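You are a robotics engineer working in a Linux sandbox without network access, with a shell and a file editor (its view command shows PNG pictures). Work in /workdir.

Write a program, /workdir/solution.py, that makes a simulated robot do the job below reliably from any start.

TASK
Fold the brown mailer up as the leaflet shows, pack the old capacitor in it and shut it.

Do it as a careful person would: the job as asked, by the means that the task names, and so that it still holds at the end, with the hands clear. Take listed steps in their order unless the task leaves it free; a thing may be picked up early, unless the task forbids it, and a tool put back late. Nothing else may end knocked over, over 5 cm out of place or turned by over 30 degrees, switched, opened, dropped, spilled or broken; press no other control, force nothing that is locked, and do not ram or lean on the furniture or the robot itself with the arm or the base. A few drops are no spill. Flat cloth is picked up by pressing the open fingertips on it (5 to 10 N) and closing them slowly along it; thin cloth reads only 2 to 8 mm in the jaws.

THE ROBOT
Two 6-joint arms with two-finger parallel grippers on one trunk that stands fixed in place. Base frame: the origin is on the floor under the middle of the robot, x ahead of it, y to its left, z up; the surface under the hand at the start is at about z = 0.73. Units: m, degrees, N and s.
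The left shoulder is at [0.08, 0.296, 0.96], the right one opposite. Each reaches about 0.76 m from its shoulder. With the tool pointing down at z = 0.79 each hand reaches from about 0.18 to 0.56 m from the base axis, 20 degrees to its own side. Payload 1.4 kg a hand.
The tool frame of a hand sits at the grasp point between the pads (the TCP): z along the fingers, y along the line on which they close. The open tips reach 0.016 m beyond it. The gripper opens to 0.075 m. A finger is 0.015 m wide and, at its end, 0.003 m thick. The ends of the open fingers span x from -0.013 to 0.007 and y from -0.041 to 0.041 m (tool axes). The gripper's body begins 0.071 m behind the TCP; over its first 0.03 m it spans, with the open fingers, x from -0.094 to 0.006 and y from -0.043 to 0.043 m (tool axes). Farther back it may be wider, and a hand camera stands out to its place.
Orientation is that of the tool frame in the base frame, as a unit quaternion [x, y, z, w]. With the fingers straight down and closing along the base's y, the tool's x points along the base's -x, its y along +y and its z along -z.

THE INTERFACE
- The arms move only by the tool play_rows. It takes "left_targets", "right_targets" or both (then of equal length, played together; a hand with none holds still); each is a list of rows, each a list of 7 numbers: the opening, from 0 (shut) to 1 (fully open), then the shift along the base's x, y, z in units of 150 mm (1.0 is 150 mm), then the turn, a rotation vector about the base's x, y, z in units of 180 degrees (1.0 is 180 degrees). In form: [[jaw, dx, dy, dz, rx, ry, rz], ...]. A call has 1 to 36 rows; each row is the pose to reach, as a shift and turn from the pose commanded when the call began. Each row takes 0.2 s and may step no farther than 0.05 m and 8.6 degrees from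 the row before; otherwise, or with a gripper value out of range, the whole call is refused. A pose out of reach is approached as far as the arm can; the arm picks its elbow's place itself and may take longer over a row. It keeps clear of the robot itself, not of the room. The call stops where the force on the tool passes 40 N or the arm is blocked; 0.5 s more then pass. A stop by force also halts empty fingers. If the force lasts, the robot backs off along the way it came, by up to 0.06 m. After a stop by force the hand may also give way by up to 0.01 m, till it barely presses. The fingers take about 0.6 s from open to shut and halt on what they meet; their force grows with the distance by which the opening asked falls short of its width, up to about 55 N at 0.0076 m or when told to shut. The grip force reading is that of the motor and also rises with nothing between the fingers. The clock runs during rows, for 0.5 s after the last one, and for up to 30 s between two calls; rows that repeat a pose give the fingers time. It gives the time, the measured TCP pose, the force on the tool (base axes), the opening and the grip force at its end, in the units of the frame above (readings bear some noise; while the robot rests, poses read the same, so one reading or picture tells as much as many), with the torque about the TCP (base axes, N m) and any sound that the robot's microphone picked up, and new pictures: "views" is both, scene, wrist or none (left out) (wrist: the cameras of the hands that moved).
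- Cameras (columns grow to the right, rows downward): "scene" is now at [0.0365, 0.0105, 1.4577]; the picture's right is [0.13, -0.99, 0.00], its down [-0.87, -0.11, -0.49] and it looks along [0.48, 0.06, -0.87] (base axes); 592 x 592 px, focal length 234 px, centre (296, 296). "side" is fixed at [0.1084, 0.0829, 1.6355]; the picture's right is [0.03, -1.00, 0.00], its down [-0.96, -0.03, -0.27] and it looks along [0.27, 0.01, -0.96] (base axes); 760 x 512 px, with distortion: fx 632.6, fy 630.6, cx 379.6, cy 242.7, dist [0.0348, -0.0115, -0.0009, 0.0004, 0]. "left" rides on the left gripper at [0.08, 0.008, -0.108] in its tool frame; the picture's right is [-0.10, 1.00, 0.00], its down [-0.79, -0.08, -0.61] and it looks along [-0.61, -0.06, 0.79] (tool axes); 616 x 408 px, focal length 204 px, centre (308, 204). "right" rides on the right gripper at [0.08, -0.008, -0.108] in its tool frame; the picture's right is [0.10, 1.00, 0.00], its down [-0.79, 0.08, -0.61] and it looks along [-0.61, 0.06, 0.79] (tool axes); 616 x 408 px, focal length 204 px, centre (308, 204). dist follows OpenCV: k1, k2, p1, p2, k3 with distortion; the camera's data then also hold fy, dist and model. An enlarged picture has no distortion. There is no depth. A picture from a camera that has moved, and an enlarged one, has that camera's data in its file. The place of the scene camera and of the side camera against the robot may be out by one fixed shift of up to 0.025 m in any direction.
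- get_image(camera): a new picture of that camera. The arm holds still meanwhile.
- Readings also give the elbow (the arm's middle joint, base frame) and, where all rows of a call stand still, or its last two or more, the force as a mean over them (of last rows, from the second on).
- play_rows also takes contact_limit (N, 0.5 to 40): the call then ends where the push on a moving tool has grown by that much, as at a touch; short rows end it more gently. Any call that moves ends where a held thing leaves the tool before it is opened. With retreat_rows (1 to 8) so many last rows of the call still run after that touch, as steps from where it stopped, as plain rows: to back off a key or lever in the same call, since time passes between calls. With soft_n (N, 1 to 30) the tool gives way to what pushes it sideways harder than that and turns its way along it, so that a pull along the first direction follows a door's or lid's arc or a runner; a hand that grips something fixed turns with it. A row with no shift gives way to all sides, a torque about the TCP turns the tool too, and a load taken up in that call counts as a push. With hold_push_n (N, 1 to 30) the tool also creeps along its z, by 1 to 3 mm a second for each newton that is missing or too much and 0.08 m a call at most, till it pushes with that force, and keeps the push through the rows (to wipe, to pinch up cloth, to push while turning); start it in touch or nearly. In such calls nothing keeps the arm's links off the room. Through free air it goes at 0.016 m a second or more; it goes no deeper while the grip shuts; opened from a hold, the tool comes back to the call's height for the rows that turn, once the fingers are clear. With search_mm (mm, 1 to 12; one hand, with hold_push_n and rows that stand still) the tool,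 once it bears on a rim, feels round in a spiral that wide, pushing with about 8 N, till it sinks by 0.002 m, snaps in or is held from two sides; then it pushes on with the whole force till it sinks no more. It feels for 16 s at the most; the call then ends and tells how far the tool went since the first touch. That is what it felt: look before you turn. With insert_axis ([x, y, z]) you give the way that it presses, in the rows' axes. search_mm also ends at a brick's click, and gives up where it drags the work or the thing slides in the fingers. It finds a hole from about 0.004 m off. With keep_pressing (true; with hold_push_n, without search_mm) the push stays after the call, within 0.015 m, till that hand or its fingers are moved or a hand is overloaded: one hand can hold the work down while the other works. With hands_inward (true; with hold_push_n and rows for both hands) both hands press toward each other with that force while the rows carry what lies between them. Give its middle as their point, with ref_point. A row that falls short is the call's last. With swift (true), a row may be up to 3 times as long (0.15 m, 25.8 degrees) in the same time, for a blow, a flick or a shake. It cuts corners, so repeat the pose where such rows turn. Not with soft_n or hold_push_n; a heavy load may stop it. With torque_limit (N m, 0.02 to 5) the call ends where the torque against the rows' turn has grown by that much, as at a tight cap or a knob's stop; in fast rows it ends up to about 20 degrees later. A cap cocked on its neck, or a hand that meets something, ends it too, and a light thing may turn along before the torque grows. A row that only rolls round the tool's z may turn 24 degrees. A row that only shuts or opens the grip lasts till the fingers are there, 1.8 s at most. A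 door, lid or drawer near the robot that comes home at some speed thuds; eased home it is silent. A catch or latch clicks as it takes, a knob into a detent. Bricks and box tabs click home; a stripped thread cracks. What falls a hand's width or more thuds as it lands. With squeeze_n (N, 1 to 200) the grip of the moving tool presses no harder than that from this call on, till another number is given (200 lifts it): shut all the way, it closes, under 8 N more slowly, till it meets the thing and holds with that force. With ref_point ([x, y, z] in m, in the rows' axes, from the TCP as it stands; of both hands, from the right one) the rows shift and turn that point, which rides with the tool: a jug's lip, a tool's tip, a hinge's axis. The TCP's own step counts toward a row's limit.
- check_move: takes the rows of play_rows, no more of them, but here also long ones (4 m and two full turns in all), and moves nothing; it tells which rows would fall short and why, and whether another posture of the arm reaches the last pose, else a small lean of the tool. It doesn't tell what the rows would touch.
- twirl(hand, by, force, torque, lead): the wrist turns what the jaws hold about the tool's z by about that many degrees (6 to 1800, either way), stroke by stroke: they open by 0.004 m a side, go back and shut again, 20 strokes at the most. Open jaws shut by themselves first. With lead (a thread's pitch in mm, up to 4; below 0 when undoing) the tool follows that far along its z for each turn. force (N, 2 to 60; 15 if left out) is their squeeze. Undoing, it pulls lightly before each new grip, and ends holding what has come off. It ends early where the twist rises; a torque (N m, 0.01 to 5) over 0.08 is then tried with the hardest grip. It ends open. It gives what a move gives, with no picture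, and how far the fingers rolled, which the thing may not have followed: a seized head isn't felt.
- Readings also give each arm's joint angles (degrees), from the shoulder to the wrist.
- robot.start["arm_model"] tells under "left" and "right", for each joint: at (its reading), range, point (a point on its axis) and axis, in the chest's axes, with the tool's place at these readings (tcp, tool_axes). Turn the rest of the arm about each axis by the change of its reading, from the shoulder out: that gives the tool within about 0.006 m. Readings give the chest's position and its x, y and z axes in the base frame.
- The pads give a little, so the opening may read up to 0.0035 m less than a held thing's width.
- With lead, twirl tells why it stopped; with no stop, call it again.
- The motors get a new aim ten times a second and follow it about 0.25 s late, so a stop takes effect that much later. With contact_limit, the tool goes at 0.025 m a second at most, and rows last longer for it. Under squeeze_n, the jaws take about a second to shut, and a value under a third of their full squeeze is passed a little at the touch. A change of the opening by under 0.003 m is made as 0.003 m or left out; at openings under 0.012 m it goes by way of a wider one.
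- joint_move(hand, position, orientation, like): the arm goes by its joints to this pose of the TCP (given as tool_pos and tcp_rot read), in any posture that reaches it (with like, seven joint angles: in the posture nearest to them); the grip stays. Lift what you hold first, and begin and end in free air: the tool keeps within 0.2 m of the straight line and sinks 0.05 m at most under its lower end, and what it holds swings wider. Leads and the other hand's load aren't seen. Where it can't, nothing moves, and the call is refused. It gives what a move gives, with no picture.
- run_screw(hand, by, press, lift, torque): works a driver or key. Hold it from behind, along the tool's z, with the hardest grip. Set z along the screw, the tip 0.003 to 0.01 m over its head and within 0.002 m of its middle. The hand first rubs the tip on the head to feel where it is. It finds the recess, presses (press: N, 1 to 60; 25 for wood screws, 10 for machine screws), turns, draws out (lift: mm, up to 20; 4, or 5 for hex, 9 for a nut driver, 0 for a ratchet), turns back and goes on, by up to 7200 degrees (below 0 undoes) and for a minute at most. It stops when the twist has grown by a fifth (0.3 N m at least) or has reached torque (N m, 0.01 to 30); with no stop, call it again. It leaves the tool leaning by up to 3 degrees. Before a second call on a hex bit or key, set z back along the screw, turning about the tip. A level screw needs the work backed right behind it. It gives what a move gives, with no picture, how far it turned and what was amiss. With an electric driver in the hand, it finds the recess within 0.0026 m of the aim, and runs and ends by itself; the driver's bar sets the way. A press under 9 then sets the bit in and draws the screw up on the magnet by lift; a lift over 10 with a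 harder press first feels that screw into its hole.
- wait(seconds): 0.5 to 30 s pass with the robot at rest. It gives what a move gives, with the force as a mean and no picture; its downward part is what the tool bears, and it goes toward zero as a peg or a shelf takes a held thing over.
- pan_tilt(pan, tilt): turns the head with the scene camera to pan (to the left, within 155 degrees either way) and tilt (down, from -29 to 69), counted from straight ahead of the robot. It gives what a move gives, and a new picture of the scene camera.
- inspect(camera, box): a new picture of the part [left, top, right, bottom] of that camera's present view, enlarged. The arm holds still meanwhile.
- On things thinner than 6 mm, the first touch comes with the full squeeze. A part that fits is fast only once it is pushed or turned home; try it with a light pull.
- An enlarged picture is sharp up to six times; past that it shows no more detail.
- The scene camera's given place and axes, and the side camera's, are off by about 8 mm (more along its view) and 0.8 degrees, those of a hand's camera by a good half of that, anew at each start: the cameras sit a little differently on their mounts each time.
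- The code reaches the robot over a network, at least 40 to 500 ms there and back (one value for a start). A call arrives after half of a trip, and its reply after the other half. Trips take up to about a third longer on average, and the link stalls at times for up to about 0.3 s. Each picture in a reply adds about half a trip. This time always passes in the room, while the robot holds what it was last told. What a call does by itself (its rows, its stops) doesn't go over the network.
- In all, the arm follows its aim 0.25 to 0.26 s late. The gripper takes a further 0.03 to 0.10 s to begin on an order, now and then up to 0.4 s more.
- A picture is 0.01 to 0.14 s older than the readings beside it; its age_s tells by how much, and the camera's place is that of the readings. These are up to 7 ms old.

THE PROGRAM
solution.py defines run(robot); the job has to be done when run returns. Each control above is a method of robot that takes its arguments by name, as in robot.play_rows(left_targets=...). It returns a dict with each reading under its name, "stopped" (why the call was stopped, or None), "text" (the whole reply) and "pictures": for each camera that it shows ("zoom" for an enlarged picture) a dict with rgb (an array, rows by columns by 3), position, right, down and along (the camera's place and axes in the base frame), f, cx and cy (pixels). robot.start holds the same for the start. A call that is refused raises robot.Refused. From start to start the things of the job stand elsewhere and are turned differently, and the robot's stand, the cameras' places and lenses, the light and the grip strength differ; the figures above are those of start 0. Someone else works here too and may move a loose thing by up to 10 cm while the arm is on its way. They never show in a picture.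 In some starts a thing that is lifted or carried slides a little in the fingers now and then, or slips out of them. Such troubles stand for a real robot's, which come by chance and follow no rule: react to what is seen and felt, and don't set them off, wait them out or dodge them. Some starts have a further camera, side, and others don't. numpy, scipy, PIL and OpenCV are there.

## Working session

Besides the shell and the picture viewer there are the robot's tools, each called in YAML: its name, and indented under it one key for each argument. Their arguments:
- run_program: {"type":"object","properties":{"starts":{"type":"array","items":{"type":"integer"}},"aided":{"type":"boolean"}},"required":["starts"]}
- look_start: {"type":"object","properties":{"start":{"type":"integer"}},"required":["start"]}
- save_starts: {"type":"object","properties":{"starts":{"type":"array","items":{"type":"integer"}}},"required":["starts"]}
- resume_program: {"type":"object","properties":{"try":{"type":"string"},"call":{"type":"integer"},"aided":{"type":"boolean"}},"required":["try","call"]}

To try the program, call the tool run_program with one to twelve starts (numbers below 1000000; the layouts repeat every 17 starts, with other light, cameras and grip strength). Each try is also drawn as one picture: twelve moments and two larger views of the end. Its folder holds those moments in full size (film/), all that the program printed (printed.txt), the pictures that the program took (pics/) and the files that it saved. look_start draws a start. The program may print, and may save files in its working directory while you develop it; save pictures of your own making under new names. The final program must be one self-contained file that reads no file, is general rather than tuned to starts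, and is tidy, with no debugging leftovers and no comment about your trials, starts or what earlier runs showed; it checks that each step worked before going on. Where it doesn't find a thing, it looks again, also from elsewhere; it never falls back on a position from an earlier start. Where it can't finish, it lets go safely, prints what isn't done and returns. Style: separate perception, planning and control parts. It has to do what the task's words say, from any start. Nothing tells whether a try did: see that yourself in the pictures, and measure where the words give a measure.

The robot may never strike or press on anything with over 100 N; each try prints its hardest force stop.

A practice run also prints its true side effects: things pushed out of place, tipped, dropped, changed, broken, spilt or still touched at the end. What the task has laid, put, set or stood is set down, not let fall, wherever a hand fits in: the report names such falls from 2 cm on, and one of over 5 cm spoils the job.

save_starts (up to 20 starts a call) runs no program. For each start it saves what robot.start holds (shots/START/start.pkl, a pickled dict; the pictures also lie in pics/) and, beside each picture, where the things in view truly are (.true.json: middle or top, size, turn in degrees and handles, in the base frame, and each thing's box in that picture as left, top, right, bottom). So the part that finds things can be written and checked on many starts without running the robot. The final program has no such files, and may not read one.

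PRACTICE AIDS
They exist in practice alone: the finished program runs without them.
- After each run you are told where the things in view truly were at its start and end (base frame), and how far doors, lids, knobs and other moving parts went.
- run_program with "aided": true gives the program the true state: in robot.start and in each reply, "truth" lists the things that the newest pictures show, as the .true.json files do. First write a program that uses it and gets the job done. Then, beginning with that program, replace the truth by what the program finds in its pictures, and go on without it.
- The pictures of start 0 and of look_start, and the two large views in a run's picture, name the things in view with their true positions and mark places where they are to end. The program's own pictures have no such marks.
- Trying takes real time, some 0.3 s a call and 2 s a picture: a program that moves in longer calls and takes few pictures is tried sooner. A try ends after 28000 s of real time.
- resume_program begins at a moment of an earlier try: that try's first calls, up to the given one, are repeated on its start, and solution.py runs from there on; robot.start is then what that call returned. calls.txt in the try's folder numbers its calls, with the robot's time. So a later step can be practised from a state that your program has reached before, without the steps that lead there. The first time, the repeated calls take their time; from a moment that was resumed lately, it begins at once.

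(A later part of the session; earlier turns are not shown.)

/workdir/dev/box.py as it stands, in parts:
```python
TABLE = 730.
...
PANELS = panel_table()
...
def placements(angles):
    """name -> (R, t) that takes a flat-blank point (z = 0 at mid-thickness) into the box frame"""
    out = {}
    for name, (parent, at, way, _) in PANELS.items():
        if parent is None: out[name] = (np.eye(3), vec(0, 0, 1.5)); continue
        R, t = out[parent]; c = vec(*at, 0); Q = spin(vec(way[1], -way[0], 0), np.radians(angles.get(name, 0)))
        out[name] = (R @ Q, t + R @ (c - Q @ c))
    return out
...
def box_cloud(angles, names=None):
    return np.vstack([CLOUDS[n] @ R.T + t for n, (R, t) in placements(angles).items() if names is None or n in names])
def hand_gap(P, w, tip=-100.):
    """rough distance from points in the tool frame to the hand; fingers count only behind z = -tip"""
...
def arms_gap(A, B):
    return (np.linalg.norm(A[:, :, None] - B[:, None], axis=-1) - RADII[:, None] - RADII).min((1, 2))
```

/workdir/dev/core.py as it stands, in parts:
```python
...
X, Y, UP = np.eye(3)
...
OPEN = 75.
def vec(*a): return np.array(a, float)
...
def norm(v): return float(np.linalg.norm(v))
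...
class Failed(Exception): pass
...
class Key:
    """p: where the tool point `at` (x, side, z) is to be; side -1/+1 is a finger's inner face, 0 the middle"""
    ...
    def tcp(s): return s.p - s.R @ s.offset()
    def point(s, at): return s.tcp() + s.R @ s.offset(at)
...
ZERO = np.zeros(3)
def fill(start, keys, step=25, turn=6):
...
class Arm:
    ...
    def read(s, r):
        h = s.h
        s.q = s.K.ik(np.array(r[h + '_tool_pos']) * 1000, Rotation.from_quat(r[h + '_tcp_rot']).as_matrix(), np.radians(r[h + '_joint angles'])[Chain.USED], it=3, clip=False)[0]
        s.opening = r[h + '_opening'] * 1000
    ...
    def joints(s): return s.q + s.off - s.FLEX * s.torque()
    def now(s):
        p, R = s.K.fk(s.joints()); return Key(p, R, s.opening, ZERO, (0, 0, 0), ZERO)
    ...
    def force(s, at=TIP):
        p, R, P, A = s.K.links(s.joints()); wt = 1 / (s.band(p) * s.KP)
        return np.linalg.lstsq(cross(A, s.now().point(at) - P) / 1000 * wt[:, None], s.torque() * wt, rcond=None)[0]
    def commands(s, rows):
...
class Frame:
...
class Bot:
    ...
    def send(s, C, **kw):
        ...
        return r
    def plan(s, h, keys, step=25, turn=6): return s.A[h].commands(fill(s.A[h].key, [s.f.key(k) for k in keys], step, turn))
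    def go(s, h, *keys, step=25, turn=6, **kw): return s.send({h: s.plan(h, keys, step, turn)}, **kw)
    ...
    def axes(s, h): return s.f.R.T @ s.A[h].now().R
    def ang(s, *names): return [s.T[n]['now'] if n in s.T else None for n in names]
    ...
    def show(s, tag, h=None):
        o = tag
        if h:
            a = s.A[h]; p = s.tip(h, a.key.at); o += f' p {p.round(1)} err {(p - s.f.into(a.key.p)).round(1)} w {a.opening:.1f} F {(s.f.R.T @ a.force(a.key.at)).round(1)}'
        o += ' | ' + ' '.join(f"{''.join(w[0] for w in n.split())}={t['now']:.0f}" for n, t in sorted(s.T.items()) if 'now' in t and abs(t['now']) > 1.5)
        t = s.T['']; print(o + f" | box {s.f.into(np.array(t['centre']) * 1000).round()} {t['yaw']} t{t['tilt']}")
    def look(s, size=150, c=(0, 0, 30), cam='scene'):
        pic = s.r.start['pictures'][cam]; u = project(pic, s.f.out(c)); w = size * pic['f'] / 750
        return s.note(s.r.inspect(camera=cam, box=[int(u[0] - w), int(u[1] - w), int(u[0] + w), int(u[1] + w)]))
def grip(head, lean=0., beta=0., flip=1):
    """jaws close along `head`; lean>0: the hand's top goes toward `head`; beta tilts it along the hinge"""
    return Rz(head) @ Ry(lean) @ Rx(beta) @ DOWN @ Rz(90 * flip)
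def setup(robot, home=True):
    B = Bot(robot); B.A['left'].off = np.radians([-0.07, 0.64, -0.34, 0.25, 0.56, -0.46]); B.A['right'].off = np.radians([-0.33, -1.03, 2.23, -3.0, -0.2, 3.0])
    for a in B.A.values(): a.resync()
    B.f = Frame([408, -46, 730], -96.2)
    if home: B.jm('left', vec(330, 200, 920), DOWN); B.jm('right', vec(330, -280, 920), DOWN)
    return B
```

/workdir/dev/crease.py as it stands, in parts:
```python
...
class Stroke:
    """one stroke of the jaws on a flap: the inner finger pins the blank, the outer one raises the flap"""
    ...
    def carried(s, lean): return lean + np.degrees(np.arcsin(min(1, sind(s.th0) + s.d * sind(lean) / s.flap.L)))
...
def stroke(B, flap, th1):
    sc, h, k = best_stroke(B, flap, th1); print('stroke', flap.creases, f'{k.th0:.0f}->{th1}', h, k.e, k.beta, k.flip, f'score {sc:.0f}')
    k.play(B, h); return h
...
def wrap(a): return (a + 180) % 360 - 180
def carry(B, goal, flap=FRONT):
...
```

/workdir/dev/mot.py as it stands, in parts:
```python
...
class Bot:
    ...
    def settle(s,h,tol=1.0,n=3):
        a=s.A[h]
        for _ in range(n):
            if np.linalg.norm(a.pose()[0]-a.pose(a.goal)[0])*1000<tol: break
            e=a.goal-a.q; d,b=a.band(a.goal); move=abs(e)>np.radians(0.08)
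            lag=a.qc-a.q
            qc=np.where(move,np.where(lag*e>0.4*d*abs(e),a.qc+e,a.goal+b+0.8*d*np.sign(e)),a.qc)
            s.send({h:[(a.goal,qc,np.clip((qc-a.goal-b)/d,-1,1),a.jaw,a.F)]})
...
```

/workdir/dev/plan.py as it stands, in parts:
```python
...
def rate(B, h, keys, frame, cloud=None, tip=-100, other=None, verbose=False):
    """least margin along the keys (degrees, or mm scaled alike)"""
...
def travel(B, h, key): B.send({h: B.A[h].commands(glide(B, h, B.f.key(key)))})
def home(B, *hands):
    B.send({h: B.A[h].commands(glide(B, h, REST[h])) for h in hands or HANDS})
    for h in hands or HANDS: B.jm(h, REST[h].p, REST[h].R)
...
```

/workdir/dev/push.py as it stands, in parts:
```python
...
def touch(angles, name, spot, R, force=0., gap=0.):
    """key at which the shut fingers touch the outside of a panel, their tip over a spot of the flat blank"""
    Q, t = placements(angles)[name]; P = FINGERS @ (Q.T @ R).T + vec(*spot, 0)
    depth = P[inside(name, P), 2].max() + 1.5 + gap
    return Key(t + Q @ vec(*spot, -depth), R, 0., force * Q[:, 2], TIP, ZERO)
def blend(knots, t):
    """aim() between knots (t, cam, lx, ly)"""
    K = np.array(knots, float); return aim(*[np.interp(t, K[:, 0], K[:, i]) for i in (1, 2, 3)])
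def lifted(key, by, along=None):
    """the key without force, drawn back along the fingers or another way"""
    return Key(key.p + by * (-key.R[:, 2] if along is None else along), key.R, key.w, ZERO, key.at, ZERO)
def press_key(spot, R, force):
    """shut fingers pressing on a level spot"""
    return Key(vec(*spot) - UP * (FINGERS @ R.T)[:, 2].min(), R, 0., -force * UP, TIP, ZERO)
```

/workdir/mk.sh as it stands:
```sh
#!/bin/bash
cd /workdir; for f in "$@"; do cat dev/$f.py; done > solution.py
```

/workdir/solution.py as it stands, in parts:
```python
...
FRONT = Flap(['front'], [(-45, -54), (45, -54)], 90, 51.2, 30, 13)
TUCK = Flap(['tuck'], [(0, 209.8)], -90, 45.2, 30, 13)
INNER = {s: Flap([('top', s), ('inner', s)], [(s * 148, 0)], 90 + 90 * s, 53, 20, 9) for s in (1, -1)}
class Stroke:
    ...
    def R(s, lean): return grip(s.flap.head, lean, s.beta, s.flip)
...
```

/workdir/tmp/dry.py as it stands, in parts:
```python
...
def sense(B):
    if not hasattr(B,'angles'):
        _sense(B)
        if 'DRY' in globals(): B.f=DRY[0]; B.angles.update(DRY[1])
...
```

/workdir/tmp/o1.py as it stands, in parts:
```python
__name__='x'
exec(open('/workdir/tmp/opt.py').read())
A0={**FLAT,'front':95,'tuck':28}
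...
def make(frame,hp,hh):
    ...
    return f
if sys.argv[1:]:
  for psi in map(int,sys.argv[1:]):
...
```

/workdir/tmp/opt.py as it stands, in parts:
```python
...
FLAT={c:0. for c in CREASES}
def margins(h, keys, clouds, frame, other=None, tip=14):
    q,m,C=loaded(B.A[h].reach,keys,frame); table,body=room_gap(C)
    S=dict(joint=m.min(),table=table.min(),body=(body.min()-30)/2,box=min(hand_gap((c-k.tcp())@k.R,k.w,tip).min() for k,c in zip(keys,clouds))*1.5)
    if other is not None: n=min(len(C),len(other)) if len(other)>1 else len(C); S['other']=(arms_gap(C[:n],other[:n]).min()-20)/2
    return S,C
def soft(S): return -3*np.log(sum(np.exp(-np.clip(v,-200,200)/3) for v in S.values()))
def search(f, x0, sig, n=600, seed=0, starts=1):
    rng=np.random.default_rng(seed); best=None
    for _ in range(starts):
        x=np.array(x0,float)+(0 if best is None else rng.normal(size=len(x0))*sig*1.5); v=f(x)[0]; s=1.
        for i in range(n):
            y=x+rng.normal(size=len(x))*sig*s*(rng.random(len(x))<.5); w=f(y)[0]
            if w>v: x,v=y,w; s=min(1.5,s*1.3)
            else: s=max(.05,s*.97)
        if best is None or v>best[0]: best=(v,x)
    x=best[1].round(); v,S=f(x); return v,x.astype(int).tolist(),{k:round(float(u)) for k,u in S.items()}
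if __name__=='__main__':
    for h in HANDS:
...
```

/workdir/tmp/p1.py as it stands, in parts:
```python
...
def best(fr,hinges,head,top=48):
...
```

View /workdir/tmp/a.png

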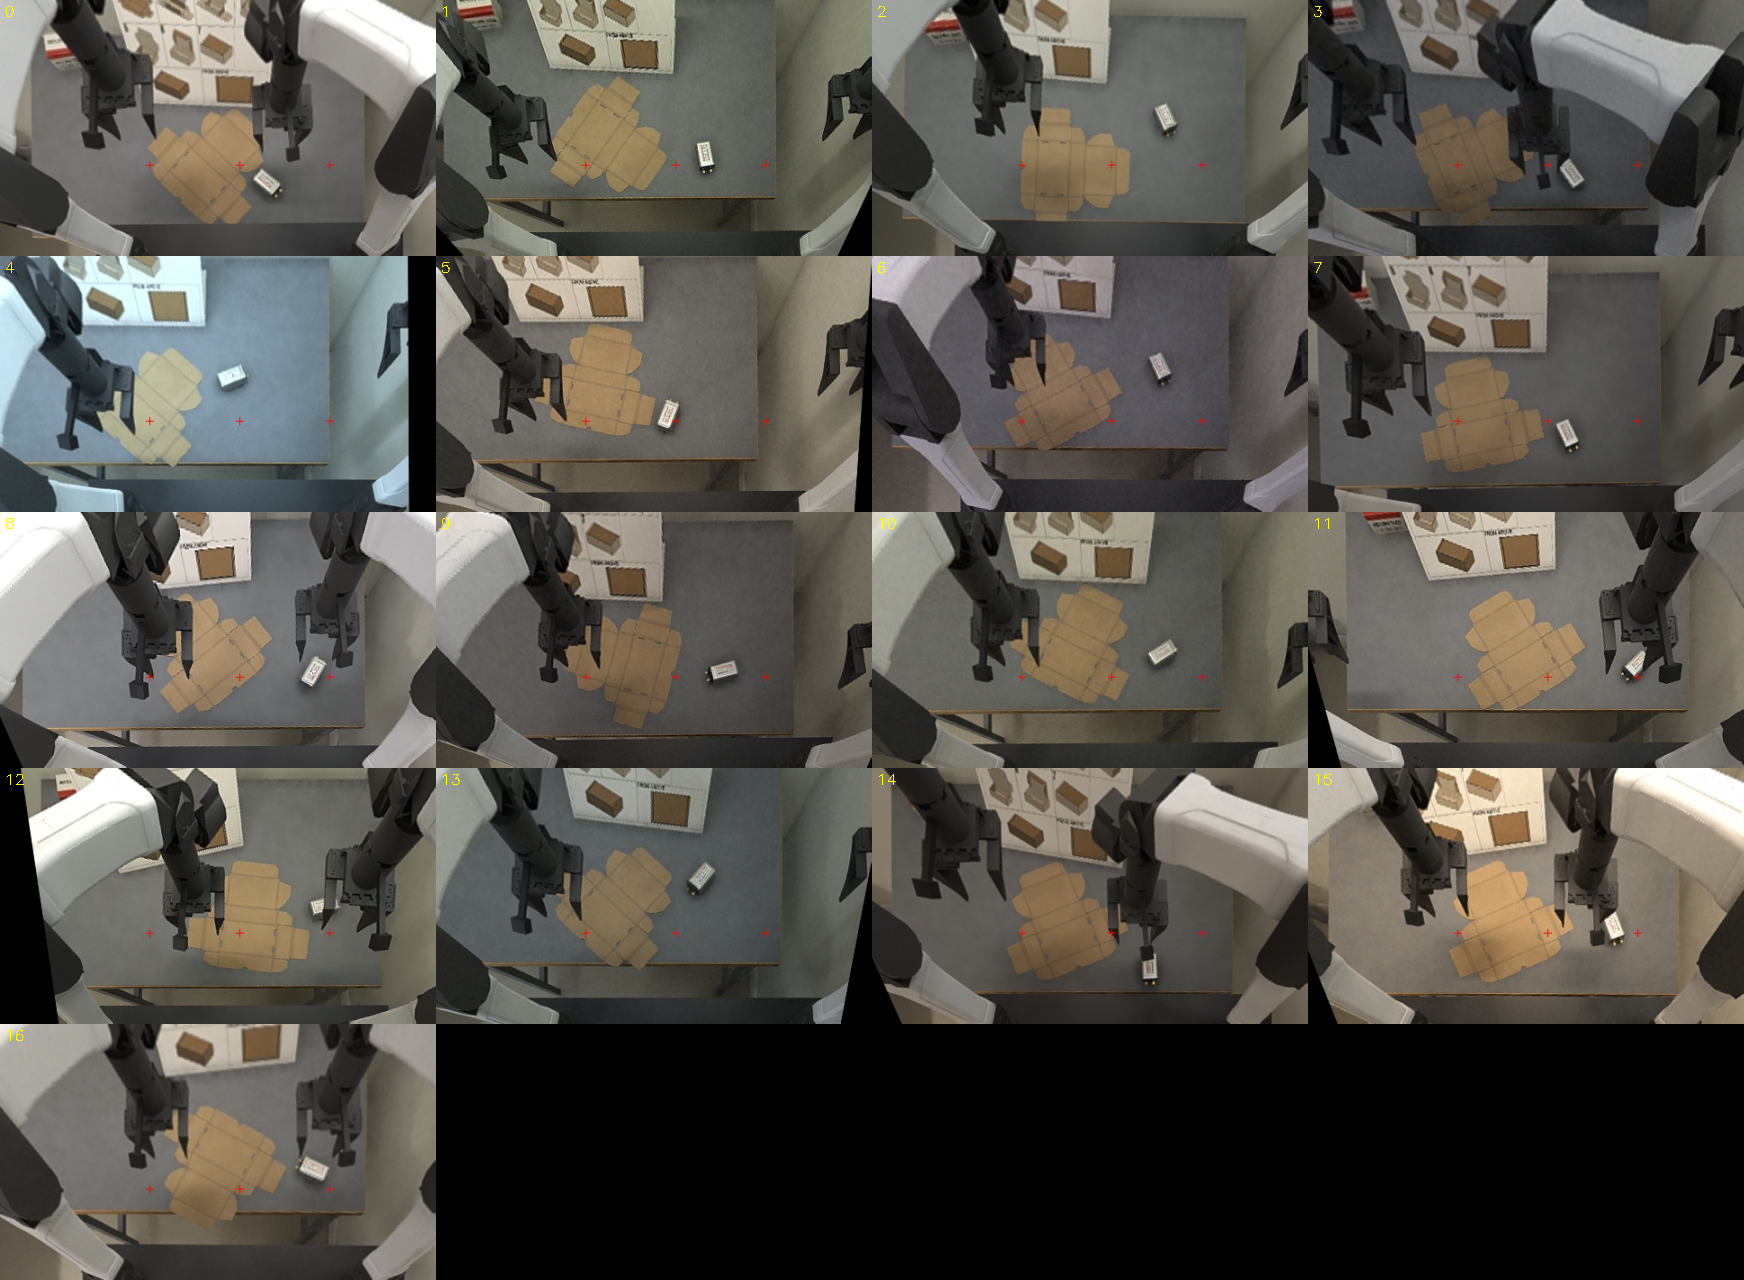

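```bash
cd /workdir
python3 - <<'E'
s=open('/workdir/tmp/opt.py').read()
a=s.index("def search"); b=s.index("if __name__")
s=s[:a]+'''def search(f, x0, sig, n=3000, seed=0):
    rng=np.random.default_rng(seed); N=len(x0); lam=24; mu=12; w=np.log(mu+.5)-np.log(np.arange(1,mu+1)); w/=w.sum(); me=1/(w@w)
    cc=4/(N+4); cs=(me+2)/(N+me+5); c1=2/((N+1.3)**2+me); cm=min(1-c1,2*(me-2+1/me)/((N+2)**2+me)); ds=1+cs
    m=np.zeros(N); C=np.eye(N); pc=np.zeros(N); ps=np.zeros(N); s=1.; x0=np.array(x0,float); sig=np.array(sig,float); best=(-1e9,x0)
    for g in range(n//lam):
        D,V=np.linalg.eigh(C); D=np.sqrt(np.maximum(D,1e-12)); Z=rng.normal(size=(lam,N)); Yv=(Z*D)@V.T
        v=np.array([f(x0+sig*(m+s*y))[0]-.01*((m+s*y)**2).sum() for y in Yv]); o=np.argsort(-v)[:mu]
        if v[o[0]]>best[0]: best=(v[o[0]],x0+sig*(m+s*Yv[o[0]]))
        y=w@Yv[o]; m=m+s*y; ps=(1-cs)*ps+np.sqrt(cs*(2-cs)*me)*(V@(w@Z[o])); pc=(1-cc)*pc+np.sqrt(cc*(2-cc)*me)*y
        C=(1-c1-cm)*C+c1*np.outer(pc,pc)+cm*(Yv[o].T*w)@Yv[o]; s*=np.exp(cs/ds*(np.linalg.norm(ps)/np.sqrt(N)-1))
    x=best[1].round(); v,S=f(x); return round(float(v),1),x.astype(int).tolist(),{k:round(float(u)) for k,u in S.items()}
def worst(*SS): return {k:min(S[k] for S in SS) for k in SS[0]}
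'''
open('/workdir/tmp/opt.py','w').write(s)
s=open('/workdir/tmp/o1.py').read()
a=s.index("if sys.argv[1:]:")
s=s[:a]+'''
fs=[make(Frame([x,50,730],-180),'right','left') for x in (375,430)]
def f(x):
    S=worst(*[g(x)[1] for g in fs]); return soft(S),S
x0=[[-28, 326, 41, 41, 316, 41, 23, 311, 22, 46, -3, 15, 359, -5, -31],[0, 360, 20, 30, 360, 20, 20, 360, 20, 10, 0, 10, 360, 10, -25]][int(sys.argv[1])]
print(search(f,x0,[20,25,10,10,25,10,10,25,10,10,25,15,25,10,10.]))
'''
open('/workdir/tmp/o1.py','w').write(s)
E
cat > tmp/o2.py <<'E'
__name__='x'
exec(open('/workdir/tmp/opt.py').read())
which=sys.argv[1]; P2=Frame([430,0,730],-90)
A0={**FLAT,'front':95,'back':95,'tuck':28,('inner',1):14,('top',1):14,('inner',-1):14,('top',-1):14}
if which=='front': A0['back ear',1]=A0['back ear',-1]=95
name=(which+' ear',1); sg=1 if which=='back' else -1
def state(t): return {**A0,name:t}
TS=[0,30,60,90,125,162]
UPN=[n for n in PANELS if n!='floor' and n[0]!='outer']
CL=[box_cloud(state(t),UPN) for t in TS]; CL=[c[c[:,0]>-30] for c in CL]; CH=box_cloud(state(162),UPN); CH2=box_cloud({**A0,('front ear',-1):95,('back ear',-1):95},UPN)
def f(x):
    kn=[(0,*x[0:3]),(90,*x[3:6]),(162,*x[6:9])]; spot=(128,sg*(54+np.clip(x[14],18,32)))
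    keys=[touch(state(t),name,spot,blend(kn,t),1.6,gap=15*(t==0)) for t in TS]+[touch(state(0),name,spot,blend(kn,0),0)]
    keys+=[lifted(keys[0],60),lifted(keys[3],60)]
    hold=press_key((np.clip(x[9],-60,60),np.clip(x[10],-30,30),3),aim(*x[11:14]),12)
    Sh,Ch=margins('left',[hold]*2,[CH,CH2],P2)
    S,C=margins('right',keys,CL+[CL[0],CL[0],CL[3]],P2,tip=32); S['other']=(arms_gap(C,Ch[:1]).min()-20)/2
    S.update({'h'+k:v for k,v in Sh.items()})
    S['near']=min(hand_gap((box_cloud(state(t),[which])-k.tcp())@k.R,0).min() for t,k in zip(TS[-2:],keys[4:6]))*3
    S['sink']=min(30-2*max(0,abs((k.p-placements(state(t))[name][1])@placements(state(t))[name][0][:,2])-6) for t,k in zip(TS[1:],keys[1:6]))
    return soft(S),S
print(which,search(f,[270,20,-20,270,15,-25,270,0,-30,-20,0,250,-20,-15,25],[25,10,10,25,10,10,25,10,10,15,15,25,10,10,4]))
E
export OMP_NUM_THREADS=1; (python3 tmp/o1.py 0; python3 tmp/o2.py back) > tmp/l1 2>&1 & (python3 tmp/o1.py 1; python3 tmp/o2.py front) > tmp/l2 2>&1; wait; cat tmp/l1 tmp/l2
```

```text
(8.2, [-72, 335, 23, 48, 318, 20, 30, 317, 32, 42, -55, 22, 363, 9, -34], {'joint': 18, 'table': 26, 'body': 44, 'box': 15, 'other': 15, 'hjoint': 27, 'htable': 54, 'hbody': 61, 'hbox': 9, 'under': 22, 'off': 30})
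back (11.7, [230, 33, -39, 269, 29, -43, 255, 24, -54, -34, -7, 177, -34, -6, 35], {'joint': 26, 'table': 18, 'body': 25, 'box': 14, 'other': 17, 'hjoint': 34, 'htable': 44, 'hbody': 78, 'hbox': 17, 'near': 36, 'sink': 23})
(8.3, [23, 349, 8, 46, 342, -1, 41, 396, 21, 37, -11, 24, 363, 11, -35], {'joint': 21, 'table': 36, 'body': 22, 'box': 20, 'other': 15, 'hjoint': 31, 'htable': 53, 'hbody': 37, 'hbox': 9, 'under': 22, 'off': 22})
front (10.8, [340, 25, -12, 234, 28, -31, 209, 37, 3, -46, 14, 269, -6, -42, 35], {'joint': 31, 'table': 44, 'body': 26, 'box': 13, 'other': 19, 'hjoint': 29, 'htable': 23, 'hbody': 44, 'hbox': 13, 'near': 26, 'sink': 26})
```

```bash
cd /workdir && python3 - <<'E'
s=open('/workdir/tmp/opt.py').read()
s=s.replace("-.01*((m+s*y)**2).sum()","-.04*((m+s*y)**2).sum()").replace("np.clip(v,-200,200)/3","np.clip(v,-200,16)/3")
open('/workdir/tmp/opt.py','w').write(s)
E
cat > tmp/o1.py <<'E'
__name__='x'
exec(open('/workdir/tmp/opt.py').read())
A0={**FLAT,'front':95,'tuck':28}
def state(t,lid=0): return {**A0,'back':t,'lid':lid}
TH=int(sys.argv[1])
ST=[(0,'tuck',243,2.5),(30,'tuck',238,2.5),(70,'tuck',235,2),(100,'tuck',235,2),(TH,'tuck',235,2),(148,'tuck',235,2)]
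UPN=[n for n in PANELS if n in('front','back','lid','tuck') or n[0] in('front ear','back ear','wing')]
CL=[box_cloud(state(t),UPN)[::2] for t,*_ in ST]+[box_cloud(state(162,-12),UPN)[::2]]
def g(x,frame):
    x0=np.clip(x[0],-45,45); kn=[(0,*x[1:4]),(90,*x[4:7]),(150,*x[7:10])]
    keys=[touch(state(t),n,(x0,y),blend(kn,t),F) for t,n,y,F in ST]+[touch(state(162,-12),'back',(x0,98),blend(kn,162),8)]
    hold=press_key((np.clip(x[10],-110,110),np.clip(x[11],-12,45),3),aim(*x[12:15]),14)
    Sh,Ch=margins('left',[hold]*3+[lifted(hold,70)],[CL[2],CL[3],CL[4],CL[4]],frame)
    S,C=margins('right',keys,CL,frame,tip=30); S['other']=(arms_gap(C[:5],Ch[:1]).min()-20)/2
    S.update({'h'+k:v for k,v in Sh.items()})
    S['under']=(keys[0].p[2]+(FINGERS@keys[0].R.T)[:,2].min())*3+5
    S['off']=(100-abs(x0-np.clip(x[10],-110,110)))/3
    return S
def f(x):
    S=worst(*[g(x,Frame([xc,x[15],730],x[16]-90)) for xc in (375,430)]); return soft(S),S
x0=[[20, 350, 8, 30, 350, 0, 30, 360, 10, 20, 0, 10, 360, 10, -30,50,-90],[40, 350, 8, 30, 350, 0, 30, 360, 10, 20, 100, 0, 400, 30, -20,50,-110]][int(sys.argv[2])]
print(TH,search(f,x0,[20,25,10,10,25,10,10,25,10,10,25,15,25,10,10.,30,15],n=4000))
E
export OMP_NUM_THREADS=1; (python3 tmp/o1.py 120 0; python3 tmp/o1.py 130 0) > tmp/l1 2>&1 & (python3 tmp/o1.py 120 1; python3 tmp/o1.py 130 1) > tmp/l2 2>&1; wait; cat tmp/l1 tmp/l2
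```

```text
120 (-2.8, [10, 347, 11, 41, 349, 12, 30, 364, 9, 34, -37, -21, 361, 11, -56, 49, -95], {'joint': 14, 'table': 43, 'body': 14, 'box': 16, 'other': 28, 'hjoint': 12, 'htable': 19, 'hbody': 53, 'hbox': -3, 'under': 18, 'off': 18})
130 (-2.9, [27, 356, 9, 33, 351, 5, 34, 351, 10, 25, 37, -13, 368, 9, -65, 8, -89], {'joint': 21, 'table': 55, 'body': 19, 'box': 16, 'other': 21, 'hjoint': 7, 'htable': 1, 'hbody': 10, 'hbox': -1, 'under': 13, 'off': 30})
120 (-3.8, [27, 337, 2, 39, 347, 3, 36, 345, -1, 31, 40, -13, 365, 15, -40, 42, -98], {'joint': 11, 'table': 30, 'body': 10, 'box': 20, 'other': 11, 'hjoint': 30, 'htable': 44, 'hbody': 9, 'hbox': -4, 'under': 10, 'off': 29})
130 (-4.8, [36, 343, 0, 40, 347, -9, 39, 389, 16, 27, 114, -17, 443, -1, -47, 46, -93], {'joint': 16, 'table': 31, 'body': 12, 'box': 19, 'other': 12, 'hjoint': 13, 'htable': 0, 'hbody': 21, 'hbox': -4, 'under': 12, 'off': 9})
```

```bash
cd /workdir && cat > tmp/o1.py <<'E'
__name__='x'
exec(open('/workdir/tmp/opt.py').read())
A0={**FLAT,'front':95,'tuck':28}
def state(t,lid=0): return {**A0,'back':t,'lid':lid}
sd=int(sys.argv[1])
ST=[(0,0,'tuck',243,2.5),(30,12,'tuck',238,2.5),(65,12,'tuck',232,2),(90,9,'lid',160,3),(115,7,'lid',140,3.5),(140,3,'lid',118,5),(162,-12,'back',98,8)]
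UPN=[n for n in PANELS if n in('front','back','lid','tuck') or n[0] in('front ear','back ear','wing')]
CL=[box_cloud(state(t,l),UPN)[::2] for t,l,*_ in ST]
def g(x,frame):
    x0=np.clip(x[0],30,55)*sd; kn=[(0,*x[1:4]),(90,*x[4:7]),(162,*x[7:10])]
    keys=[touch(state(t,l),n,(x0,y),blend(kn,t),F) for t,l,n,y,F in ST]
    hold=press_key((sd*np.clip(x[10],110,137),np.clip(x[11],-15,15),3),aim(*x[12:15]),15)
    Sh,Ch=margins('left',[hold]*6+[lifted(hold,70)],CL[1:]+[CL[3]],frame)
    S,C=margins('right',keys,CL,frame,tip=30); S['other']=(arms_gap(C,Ch[:1]).min()-20)/2
    S.update({'h'+k:v for k,v in Sh.items()})
    S['under']=(keys[0].p[2]+(FINGERS@keys[0].R.T)[:,2].min())*3+5
    return S
def f(x):
    S=worst(*[g(x,Frame([xc,x[15],730],x[16]-90)) for xc in (375,430)]); return soft(S),S
psi=int(sys.argv[2]); cam=270-psi
x0=[40, cam, 8, 35, cam, 0, 35, cam, 0, 20, 135, -5, cam, 25*sd, -10,50,psi]
print(sd,psi,search(f,x0,[10,25,10,10,25,10,10,25,10,10,5,10,35,15,15.,40,20],n=4000))
E
export OMP_NUM_THREADS=1; (python3 tmp/o1.py 1 -110; python3 tmp/o1.py 1 -150) > tmp/l1 2>&1 & (python3 tmp/o1.py -1 -60; python3 tmp/o1.py -1 -30) > tmp/l2 2>&1; wait; cat tmp/l1 tmp/l2
```

```text
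1 -110 (-0.4, [52, 264, 22, 34, 393, 17, 41, 415, 5, 54, 142, -3, 235, 8, -2, 108, -55], {'joint': 7, 'table': 9, 'body': 68, 'box': 17, 'other': 5, 'hjoint': 40, 'htable': 79, 'hbody': 4, 'hbox': 3, 'under': 5})
1 -150 (1.7, [26, 296, -19, 38, 451, 11, 42, 394, 1, 18, 137, -1, 476, 17, -30, 74, -115], {'joint': 20, 'table': 9, 'body': 8, 'box': 14, 'other': 15, 'hjoint': 16, 'htable': 28, 'hbody': 7, 'hbox': 7, 'under': 5})
-1 -60 (7.4, [30, 336, 44, 40, 311, 23, 34, 319, 19, 32, 137, -21, 301, -15, -38, 58, -59], {'joint': 13, 'table': 19, 'body': 58, 'box': 13, 'other': 45, 'hjoint': 13, 'htable': 49, 'hbody': 82, 'hbox': 12, 'under': 15})
-1 -30 (2.9, [30, 263, 20, 34, 300, 14, 32, 308, 11, 26, 138, -15, 300, -11, -40, 61, -66], {'joint': 10, 'table': 12, 'body': 64, 'box': 13, 'other': 42, 'hjoint': 11, 'htable': 42, 'hbody': 81, 'hbox': 8, 'under': 5})
```

```bash
cd /workdir && cat > dev/acts.py <<'E'
def need(ok, what):
    if not ok: raise Failed(what)
def cap_key(c, yaw, beta, flip, w, up=0., z=22.): return Key(vec(*c[:2], TABLE + z + up), grip(yaw + 90, 0, beta, flip), w, ZERO, (0, 0, 0), ZERO)
def park(B, goal, yaw):
    t = B.T['old capacitor']; c = np.array(t['centre']) * 1000; f = B.f; B.f = Frame(); h = 'right'; out = []
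    for beta in range(-40, 41, 10):
        for flip in (1, -1):
            for y1 in (yaw, yaw + 180):
                keys = [cap_key(p, y, beta, flip, OPEN, u) for p, y in ((c, t['yaw']), (goal, y1)) for u in (0, 70)]
                out.append((min(rate(B, h, keys, B.f), 12) - abs(beta) / 15 - abs(wrap(y1 - t['yaw'])) / 100, beta, flip, y1))
    sc, beta, flip, y1 = max(out); print('park score', round(sc), beta, flip)
    K = lambda p, y, w, u: cap_key(p, y, beta, flip, w, u)
    travel(B, h, K(c, t['yaw'], OPEN, 70)); B.go(h, K(c, t['yaw'], OPEN, 0), step=15); B.go(h, K(c, t['yaw'], 0, 0), squeeze_n=30)
    B.go(h, K(c, t['yaw'], 0, 40)); print('held', B.A[h].opening, B.A[h].force().round(1))
    B.go(h, K(goal, y1, 0, 40), K(goal, y1, 0, 10), K(goal, y1, 0, -2), K(goal, y1, 0, -2), K(goal, y1, OPEN, 0), K(goal, y1, OPEN, 0), K(goal, y1, OPEN, 70)); B.f = f; home(B, h)
def hold_on(B, h, key):
    light = Key(key.p - 2 * UP, key.R, key.w, ZERO, key.at)
    travel(B, h, lifted(key, 90)); B.go(h, lifted(key, 8), lifted(key, 3), light, key, step=15)
def let_go(B, h):
    key = B.A[h].key; B.send({h: B.A[h].commands(fill(key, [lifted(key, 0), lifted(key, 90)]))})
def raise_back(B):
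    knots = [(0, 336, 30, 38), (90, 311, 23, 34), (162, 319, 19, 32)]; x0 = -45
    def key(t, lid, panel, y, F, gap=0): return touch({**B.angles, 'back': t, 'lid': lid}, panel, (x0, y), blend(knots, t), F, gap)
    hold = press_key((-135, -15, 3), aim(301, -15, -38), 15); first = key(0, 0, 'tuck', 243, 0); print('first', first.p)
    first.p[2] = max(first.p[2], 3 - (FINGERS @ first.R.T)[:, 2].min())
    path = [key(*a) for a in ((5, 4, 'tuck', 242, 2), (15, 10, 'tuck', 240, 2), (30, 12, 'tuck', 238, 2), (48, 12, 'tuck', 235, 2), (65, 12, 'tuck', 232, 2), (78, 10, 'lid', 195, 2.5),
        (90, 9, 'lid', 160, 3), (103, 8, 'lid', 150, 3.2), (115, 7, 'lid', 140, 3.5), (128, 5, 'lid', 130, 4), (140, 3, 'lid', 118, 5), (150, 0, 'back', 100, 7), (162, -12, 'back', 98, 8))]
    print('score', rate(B, 'right', [first] + path, B.f, verbose=True), rate(B, 'left', [hold], B.f, verbose=True))
    hold_on(B, 'left', hold); B.show('hold', 'left')
    out = lifted(first, 25, Y); travel(B, 'right', lifted(out, 70, UP)); B.go('right', lifted(out, 10, UP), out, first, step=12); B.show('under', 'right')
    for part in (path[:3], path[3:5], path[5:7], path[7:9], path[9:11], path[11:]):
        B.go('right', *part, step=12); B.show(' push', 'right')
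    B.settle('right'); B.show(' settled', 'right')
    B.go('right', key(140, 0, 'back', 98, 4), key(115, 0, 'back', 98, 2), key(95, 0, 'back', 98, 0, 8), lifted(key(95, 0, 'back', 98, 0, 15), 90), step=12)
    let_go(B, 'left'); B.angles['back'] = 95
E
python3 - <<'E'
s=open('/workdir/dev/core.py').read()
s=s.replace("    def plan(s, h,",'''    def settle(s, h, tol=1.2, tries=2, gain=.9):
        """make up for what the arm falls short of its last key"""
        a = s.A[h]
        for _ in range(tries):
            if norm(a.now().point(a.key.at) - a.key.p) < tol: break
            step = gain * (a.goal - a.joints()); s.send({h: [(a.qc + step, a.goal, a.slip, a.key)] * 2})
    def plan(s, h,''')
open('/workdir/dev/core.py','w').write(s)
E
cat > dev/e1.py <<'E'
def run(robot):
    B=setup(robot)
    park(B,vec(330,-370),0)
    for t in (70,125,162):
        h=stroke(B,FRONT,t); sense(B); B.show('rest'); need(B.angles['front']>15,'front')
    if B.angles['front']<90: h=stroke(B,FRONT,164); sense(B); B.show('rest')
    home(B,h); need(B.angles['front']>70,'front')
    h=carry(B,Frame([410,58,730],-150)); home(B,h); sense(B); B.show('carried')
    h=stroke(B,TUCK,70); home(B,h); sense(B); B.show('rest'); need(B.angles['tuck']>15,'tuck')
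    raise_back(B); home(B); sense(B); B.show('back'); need(B.angles['back']>70,'back')
    h=carry(B,Frame([430,0,730],-90)); home(B,h); sense(B); B.show('carried')
    for s in (1,-1):
        h=stroke(B,INNER[s],75); home(B,h); sense(B); B.show('rest')
    B.look(250)
E
./mk.sh core box plan crease push acts e1 && python3 tmp/dry.py
```

```text
park score 11 0 1
stroke ['front'] 0->70 right [ 45. -54.   0.] 30 -1 score 7
stroke ['front'] 30->125 right [ 45. -54.   0.] 40 -1 score 4
stroke ['front'] 70->162 right [ 45. -54.   0.] 40 -1 score 4
carry right [ 45. -54.   0.] 20 -1 score 11
stroke ['tuck'] 0->70 right [ 25.  209.8   0. ] -10 1 score 11
   rate right {'joint': 2, 'table': 40, 'body': 72}
   rate left {'joint': 19, 'table': 49, 'body': 86}
score 1.8784347732225608 19.252098824743882
carry right [ 45. -54.   0.] 20 -1 score 11
stroke [('top', 1), ('inner', 1)] 0->75 right [148.   0.   0.] -30 1 score -8
stroke [('top', -1), ('inner', -1)] 0->75 right [-148.    0.    0.] 40 1 score -8Traceback (most recent call last):
  File "/workdir/tmp/dry.py", line 36, in <module>
    with contextlib.redirect_stdout(buf): run(F)
                                          ~~~^^^
  File "<string>", line 506, in run
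  File "<string>", line 409, in stroke
  File "<string>", line 377, in play
  File "<string>", line 320, in travel
  File "<string>", line 105, in commands
Failed: right hand cannot reach [440. 109. 819.] e=0 [  63.   66.   54.   46.  126. -121.]
```

```bash
cd /workdir && cat > dev/e1.py <<'E'
def run(robot):
    B=setup(robot)
    park(B,vec(330,-370),0)
    for t in (70,125,162):
        h=stroke(B,FRONT,t); sense(B); B.show('rest'); need(B.angles['front']>15,'front')
    if B.angles['front']<90: h=stroke(B,FRONT,164); sense(B); B.show('rest')
    home(B,h); need(B.angles['front']>70,'front')
    h=carry(B,Frame([410,58,730],-150)); home(B,h); sense(B); B.show('carried')
    h=stroke(B,TUCK,70); home(B,h); sense(B); B.show('rest'); need(B.angles['tuck']>15,'tuck')
    for s in (1,-1):
        h=stroke(B,INNER[s],75); home(B,h); sense(B); B.show('rest')
    raise_back(B); home(B); sense(B); B.show('back'); need(B.angles['back']>70,'back')
    h=carry(B,Frame([430,0,730],-90)); home(B,h); sense(B); B.show('carried')
    B.look(250)
E
sed -i 's/(0, 336, 30, 38)/(0, 336, 40, 38)/' dev/acts.py; ./mk.sh core box plan crease push acts e1 && python3 tmp/dry.py
```

```text
park score 11 0 1
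stroke ['front'] 0->70 right [ 45. -54.   0.] 30 -1 score 7
stroke ['front'] 30->125 right [ 45. -54.   0.] 40 -1 score 4
stroke ['front'] 70->162 right [ 45. -54.   0.] 40 -1 score 4
carry right [ 45. -54.   0.] 20 -1 score 11
stroke ['tuck'] 0->70 right [ 25.  209.8   0. ] -10 1 score 11
stroke [('top', 1), ('inner', 1)] 0->75 left [148.   0.   0.] 0 1 score 6
stroke [('top', -1), ('inner', -1)] 0->75 left [-148.    0.    0.] 20 -1 score 6
   rate right {'joint': 15, 'table': 31, 'body': 73}
   rate left {'joint': 19, 'table': 49, 'body': 86}
score 14.86105973807535 19.252098824743882
carry right [ 45. -54.   0.] 20 -1 score 11
dry ok 93 calls 751 rows
```

run_program:
  starts: [12]
  aided: true

```text
start 12: the program crashed; ended at 45 s after 20 calls; force stops 0; side effects: none; picture: runs/033_start12/film.png
truly, at the start (base frame, m): brown mailer middle [0.408, -0.046, 0.731], turned -96.0 degrees; old capacitor middle [0.505, -0.298, 0.746], turned -76.0 degrees; brown mailer inside top [0.412, -0.046, 0.733], turned -96.0 degrees; brown mailer left front ear middle [0.343, 0.076, 0.731], turned to -0.0 degrees (shut 90.0, open 0.0); brown mailer left outer wall middle [0.421, 0.073, 0.731], turned to -0.0 degrees (shut 90.0, open 0.0); brown mailer front wall middle [0.329, -0.037, 0.731], turned to 0.0 degrees (shut 90.0, open 0.0); brown mailer left wall top middle [0.424, 0.101, 0.731], turned to 0.0 degrees (shut 90.0, open 0.0); brown mailer left inner wall middle [0.427, 0.129, 0.731], turned to 0.0 degrees (shut 90.0, open 0.0); brown mailer left back ear middle [0.498, 0.059, 0.731], turned to 0.0 degrees (shut 90.0, open 0.0); brown mailer right inner wall middle [0.389, -0.221, 0.731], turned to 0.0 degrees (shut 90.0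, open 0.0); brown mailer right front ear middle [0.318, -0.15, 0.731], turned to -0.0 degrees (shut 90.0, open 0.0); brown mailer right wall top middle [0.392, -0.193, 0.731], turned to 0.0 degrees (shut 90.0, open 0.0); brown mailer back wall middle [0.487, -0.054, 0.731], turned to -0.0 degrees (shut 90.0, open 0.0); brown mailer right outer wall middle [0.395, -0.164, 0.731], turned to -0.0 degrees (shut 90.0, open 0.0); brown mailer right back ear middle [0.473, -0.167, 0.731], turned to 0.0 degrees (shut 90.0, open 0.0); brown mailer left lid wing middle [0.577, 0.037, 0.731], turned to 0.0 degrees (shut 90.0, open 0.0)
truly, at the end (base frame, m): brown mailer middle [0.408, -0.046, 0.732], turned -96.0 degrees; old capacitor middle [0.329, -0.373, 0.746], turned 0.0 degrees; brown mailer inside top [0.412, -0.046, 0.733], turned -96.0 degrees; brown mailer front wall middle [0.329, -0.037, 0.732], turned to 0.2 degrees (shut 90.0, open 0.0); brown mailer right front ear middle [0.318, -0.15, 0.732], turned to 0.0 degrees (shut 90.0, open 0.0); brown mailer right outer wall middle [0.395, -0.164, 0.732], turned to 0.0 degrees (shut 90.0, open 0.0); brown mailer right wall top middle [0.392, -0.193, 0.732], turned to 0.0 degrees (shut 90.0, open 0.0); brown mailer right inner wall middle [0.389, -0.221, 0.732], turned to 0.0 degrees (shut 90.0, open 0.0); brown mailer left front ear middle [0.343, 0.076, 0.732], turned to -0.0 degrees (shut 90.0, open 0.0); brown mailer back wall middle [0.487, -0.054, 0.732], turned to 0.0 degrees (shut 90.0, open 0.0); brown mailer right back ear middle [0.473, -0.167, 0.732], turned to 0.0 degrees (shut 90.0, open 0.0); brown mailer left outer wall middle [0.421, 0.073, 0.732], turned to 0.0 degrees (shut 90.0, open 0.0);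 brown mailer left wall top middle [0.424, 0.101, 0.732], turned to -0.0 degrees (shut 90.0, open 0.0); brown mailer left back ear middle [0.498, 0.058, 0.732], turned to 0.0 degrees (shut 90.0, open 0.0); brown mailer left inner wall middle [0.427, 0.129, 0.732], turned to -0.0 degrees (shut 90.0, open 0.0); brown mailer lid middle [0.565, -0.063, 0.732], turned to 0.0 degrees (shut 90.0, open 0.0)
truly, parts that move: brown mailer left front ear turns from 90 (shut) to 0 (open) degrees: -0 at the start, -0 to -0 on the way, -0 at the end; brown mailer left outer wall turns from 90 (shut) to 0 (open) degrees: -0 at the start, -0 to -0 on the way, 0 at the end; brown mailer front wall turns from 90 (shut) to 0 (open) degrees: 0 at the start, 0 to 0.2 on the way, 0.2 at the end; brown mailer left wall top turns from 90 (shut) to 0 (open) degrees: 0 at the start, 0 to 0 on the way, -0 at the end; brown mailer left inner wall turns from 90 (shut) to 0 (open) degrees: 0 at the start, 0 to 0 on the way, -0 at the end; brown mailer left back ear turns from 90 (shut) to 0 (open) degrees: 0 at the start, 0 to 0 on the way, 0 at the end; brown mailer right inner wall turns from 90 (shut) to 0 (open) degrees: 0 at the start, 0 to 0 on the way, 0 at the end; brown mailer right front ear turns from 90 (shut) to 0 (open) degrees: -0 at the start, -0 to -0 on the way, 0 at the end
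park score 11 0 1
held 51.8 [-0.1 -0.8  4.7]
stroke ['front'] 0->70 right [ 45. -54.   0.] 30 -1 score 7
  shut: w 63.2 gf 11.5 lean -2.1 d 16.0/19 z 0.6 [0.0]
  top 64: w 47.6 gf 0.1 lean 48.8 d 13.4/19 z 12.0 [0.2]
rest |  | box [0. 0. 2.] -96.0 t0
Traceback (most recent call last):
  File "solution.py", line 498, in run
    h=stroke(B,FRONT,t); sense(B); B.show('rest'); need(B.angles['front']>15,'front')
                                                   ~~~~^^^^^^^^^^^^^^^^^^^^^^^^^^^^^^
  File "solution.py", line 460, in need
    if not ok: raise Failed(what)
               ^^^^^^^^^^^^^^^^^^
<run_path>.Failed: front
```

```bash
cd /workdir && cat > dev/e2.py <<'E'
def trial(B, h, s, P, C, l0):
    s.P=P; o=f'b{s.beta} P{P} C{C} l0 {l0}:'
    def say():
        y = B.axes(h)[:, 1] * s.at[1]
        return f' [l{-np.degrees(np.arcsin(y[2])):.1f} th{B.ang("front wall")[0]:.1f} w{B.A[h].opening:.1f} g{B.last[h+"_grasp_force"]:.0f}]'
    travel(B, h, s.key(l0, w=OPEN, up=30, F=0))
    B.go(h, *[s.key(l0, w=OPEN, up=u, F=0) for u in (6, 2, -2)], s.key(l0, w=OPEN, F=.1), s.key(l0, w=OPEN), step=10)
    def held(l):
        k = s.key(l, s.carried(max(l, 0)), 14); k.bite = k.w - s.flap.L + 3; return k
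    B.go(h, *[held(l0)] * 5, squeeze_n=C); o+=say()
    for ls in ((l0/2,0),(2,4),(6,8),(10,12)):
        B.go(h, *[held(l) for l in ls]); o+=say()
    B.go(h, *[held(l) for l in (8,4,0)], s.key(0, w=OPEN), s.key(0, w=OPEN, F=0), s.key(0, w=OPEN, up=30, F=0)); print(o); sense(B)
def run(robot):
    B=setup(robot)
    for b,P,C,l0 in ((30,26,12,-3),(30,26,12,-4.5),(30,26,17,-3),(30,26,17,-4.5),(30,26,17,-2),(30,26,8,-4),(40,26,12,-3)):
        trial(B,'right',Stroke(FRONT,FRONT.spots[1],b,-1,0,70),P,C,l0)
E
./mk.sh core box plan crease e2 && python3 tmp/dry.py
```

```text
dry ok 60 calls 298 rows
```

run_program:
  starts: [12]
  aided: true

```text
start 12: the program ran to its end; ended at 131 s after 74 calls; force stops 0; side effects: none; picture: runs/034_start12/film.png
truly, at the start (base frame, m): brown mailer middle [0.408, -0.046, 0.731], turned -96.0 degrees; old capacitor middle [0.505, -0.298, 0.746], turned -76.0 degrees; brown mailer inside top [0.412, -0.046, 0.733], turned -96.0 degrees; brown mailer left front ear middle [0.343, 0.076, 0.731], turned to -0.0 degrees (shut 90.0, open 0.0); brown mailer left outer wall middle [0.421, 0.073, 0.731], turned to -0.0 degrees (shut 90.0, open 0.0); brown mailer front wall middle [0.329, -0.037, 0.731], turned to 0.0 degrees (shut 90.0, open 0.0); brown mailer left wall top middle [0.424, 0.101, 0.731], turned to 0.0 degrees (shut 90.0, open 0.0); brown mailer left inner wall middle [0.427, 0.129, 0.731], turned to 0.0 degrees (shut 90.0, open 0.0); brown mailer left back ear middle [0.498, 0.059, 0.731], turned to 0.0 degrees (shut 90.0, open 0.0); brown mailer right inner wall middle [0.389, -0.221, 0.731], turned to 0.0 degrees (shut 90.0, open 0.0); brown mailer right front ear middle [0.318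, -0.15, 0.731], turned to -0.0 degrees (shut 90.0, open 0.0); brown mailer right wall top middle [0.392, -0.193, 0.731], turned to 0.0 degrees (shut 90.0, open 0.0); brown mailer back wall middle [0.487, -0.054, 0.731], turned to -0.0 degrees (shut 90.0, open 0.0); brown mailer right outer wall middle [0.395, -0.164, 0.731], turned to -0.0 degrees (shut 90.0, open 0.0); brown mailer right back ear middle [0.473, -0.167, 0.731], turned to 0.0 degrees (shut 90.0, open 0.0); brown mailer left lid wing middle [0.577, 0.037, 0.731], turned to 0.0 degrees (shut 90.0, open 0.0)
truly, at the end (base frame, m): brown mailer middle [0.408, -0.046, 0.731], turned -96.0 degrees; old capacitor middle [0.505, -0.298, 0.746], turned -76.0 degrees; brown mailer inside top [0.412, -0.046, 0.733], turned -96.0 degrees; brown mailer front wall middle [0.33, -0.037, 0.737], turned to 12.1 degrees (shut 90.0, open 0.0); brown mailer right front ear middle [0.318, -0.15, 0.737], turned to 0.0 degrees (shut 90.0, open 0.0); brown mailer right outer wall middle [0.395, -0.164, 0.732], turned to 0.0 degrees (shut 90.0, open 0.0); brown mailer right wall top middle [0.392, -0.193, 0.732], turned to -0.0 degrees (shut 90.0, open 0.0); brown mailer right inner wall middle [0.389, -0.221, 0.732], turned to -0.0 degrees (shut 90.0, open 0.0); brown mailer back wall middle [0.487, -0.054, 0.732], turned to 0.0 degrees (shut 90.0, open 0.0); brown mailer left front ear middle [0.343, 0.076, 0.737], turned to 0.0 degrees (shut 90.0, open 0.0); brown mailer right back ear middle [0.473, -0.167, 0.732], turned to 0.0 degrees (shut 90.0, open 0.0); brown mailer left outer wall middle [0.421, 0.073, 0.732], turned to 0.0 degrees (shut 90.0, open 0.0); brown mailer left wall top middle [0.424, 0.101, 0.732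], turned to -0.0 degrees (shut 90.0, open 0.0); brown mailer left back ear middle [0.498, 0.059, 0.732], turned to 0.0 degrees (shut 90.0, open 0.0); brown mailer lid middle [0.564, -0.063, 0.732], turned to -0.0 degrees (shut 90.0, open 0.0); brown mailer right lid wing middle [0.555, -0.163, 0.732], turned to 0.0 degrees (shut 90.0, open 0.0)
truly, parts that move: brown mailer left front ear turns from 90 (shut) to 0 (open) degrees: -0 at the start, -0 to -0 on the way, 0 at the end; brown mailer left outer wall turns from 90 (shut) to 0 (open) degrees: -0 at the start, -0 to -0 on the way, 0 at the end; brown mailer front wall turns from 90 (shut) to 0 (open) degrees: 0 at the start, 0 to 29.6 on the way, 12.1 at the end; brown mailer left wall top turns from 90 (shut) to 0 (open) degrees: 0 at the start, 0 to 0 on the way, -0 at the end; brown mailer left inner wall turns from 90 (shut) to 0 (open) degrees: 0 at the start, 0 to 0 on the way, -0 at the end; brown mailer left back ear turns from 90 (shut) to 0 (open) degrees: 0 at the start, 0 to 0 on the way, 0 at the end; brown mailer right inner wall turns from 90 (shut) to 0 (open) degrees: 0 at the start, 0 to 0 on the way, -0 at the end; brown mailer right front ear turns from 90 (shut) to 0 (open) degrees: -0 at the start, -0 to -0 on the way, 0 at the end
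b30 P26 C12 l0 -3: [l-2.1 th0.0 w66.5 g7] [l-0.1 th2.3 w65.6 g11] [l3.4 th6.9 w65.5 g11] [l8.0 th12.0 w65.2 g8] [l10.3 th0.1 w49.6 g0]
b30 P26 C12 l0 -4.5: [l-2.1 th0.0 w67.2 g8] [l0.3 th2.1 w64.5 g7] [l4.2 th6.9 w64.1 g14] [l8.3 th11.9 w63.9 g13] [l12.3 th16.4 w63.6 g11]
b30 P26 C17 l0 -3: [l-2.0 th3.4 w66.4 g13] [l0.5 th6.5 w66.3 g15] [l4.2 th11.3 w66.1 g14] [l8.4 th16.6 w65.7 g14] [l12.1 th21.4 w65.3 g14]
b30 P26 C17 l0 -4.5: [l-2.1 th7.1 w65.5 g11] [l0.7 th10.0 w61.6 g14] [l4.4 th14.6 w61.3 g15] [l8.4 th19.3 w60.9 g14] [l13.2 th24.7 w59.1 g13]
b30 P26 C17 l0 -2: [l-1.7 th9.5 w64.7 g16] [l-0.2 th11.4 w64.6 g15] [l4.0 th16.9 w64.2 g15] [l7.7 th21.5 w63.8 g15] [l12.2 th27.1 w62.7 g14]
b30 P26 C8 l0 -4: [l-2.0 th10.6 w72.2 g5] [l-0.4 th11.3 w66.3 g9] [l4.0 th17.0 w65.9 g7] [l7.3 th21.2 w65.6 g5] [l12.3 th27.1 w62.3 g13]
b40 P26 C12 l0 -3: [l-2.3 th11.4 w65.2 g11] [l-0.5 th13.6 w64.9 g10] [l3.4 th18.5 w64.6 g8] [l7.5 th23.6 w64.1 g14] [l12.3 th29.6 w63.4 g10]
```

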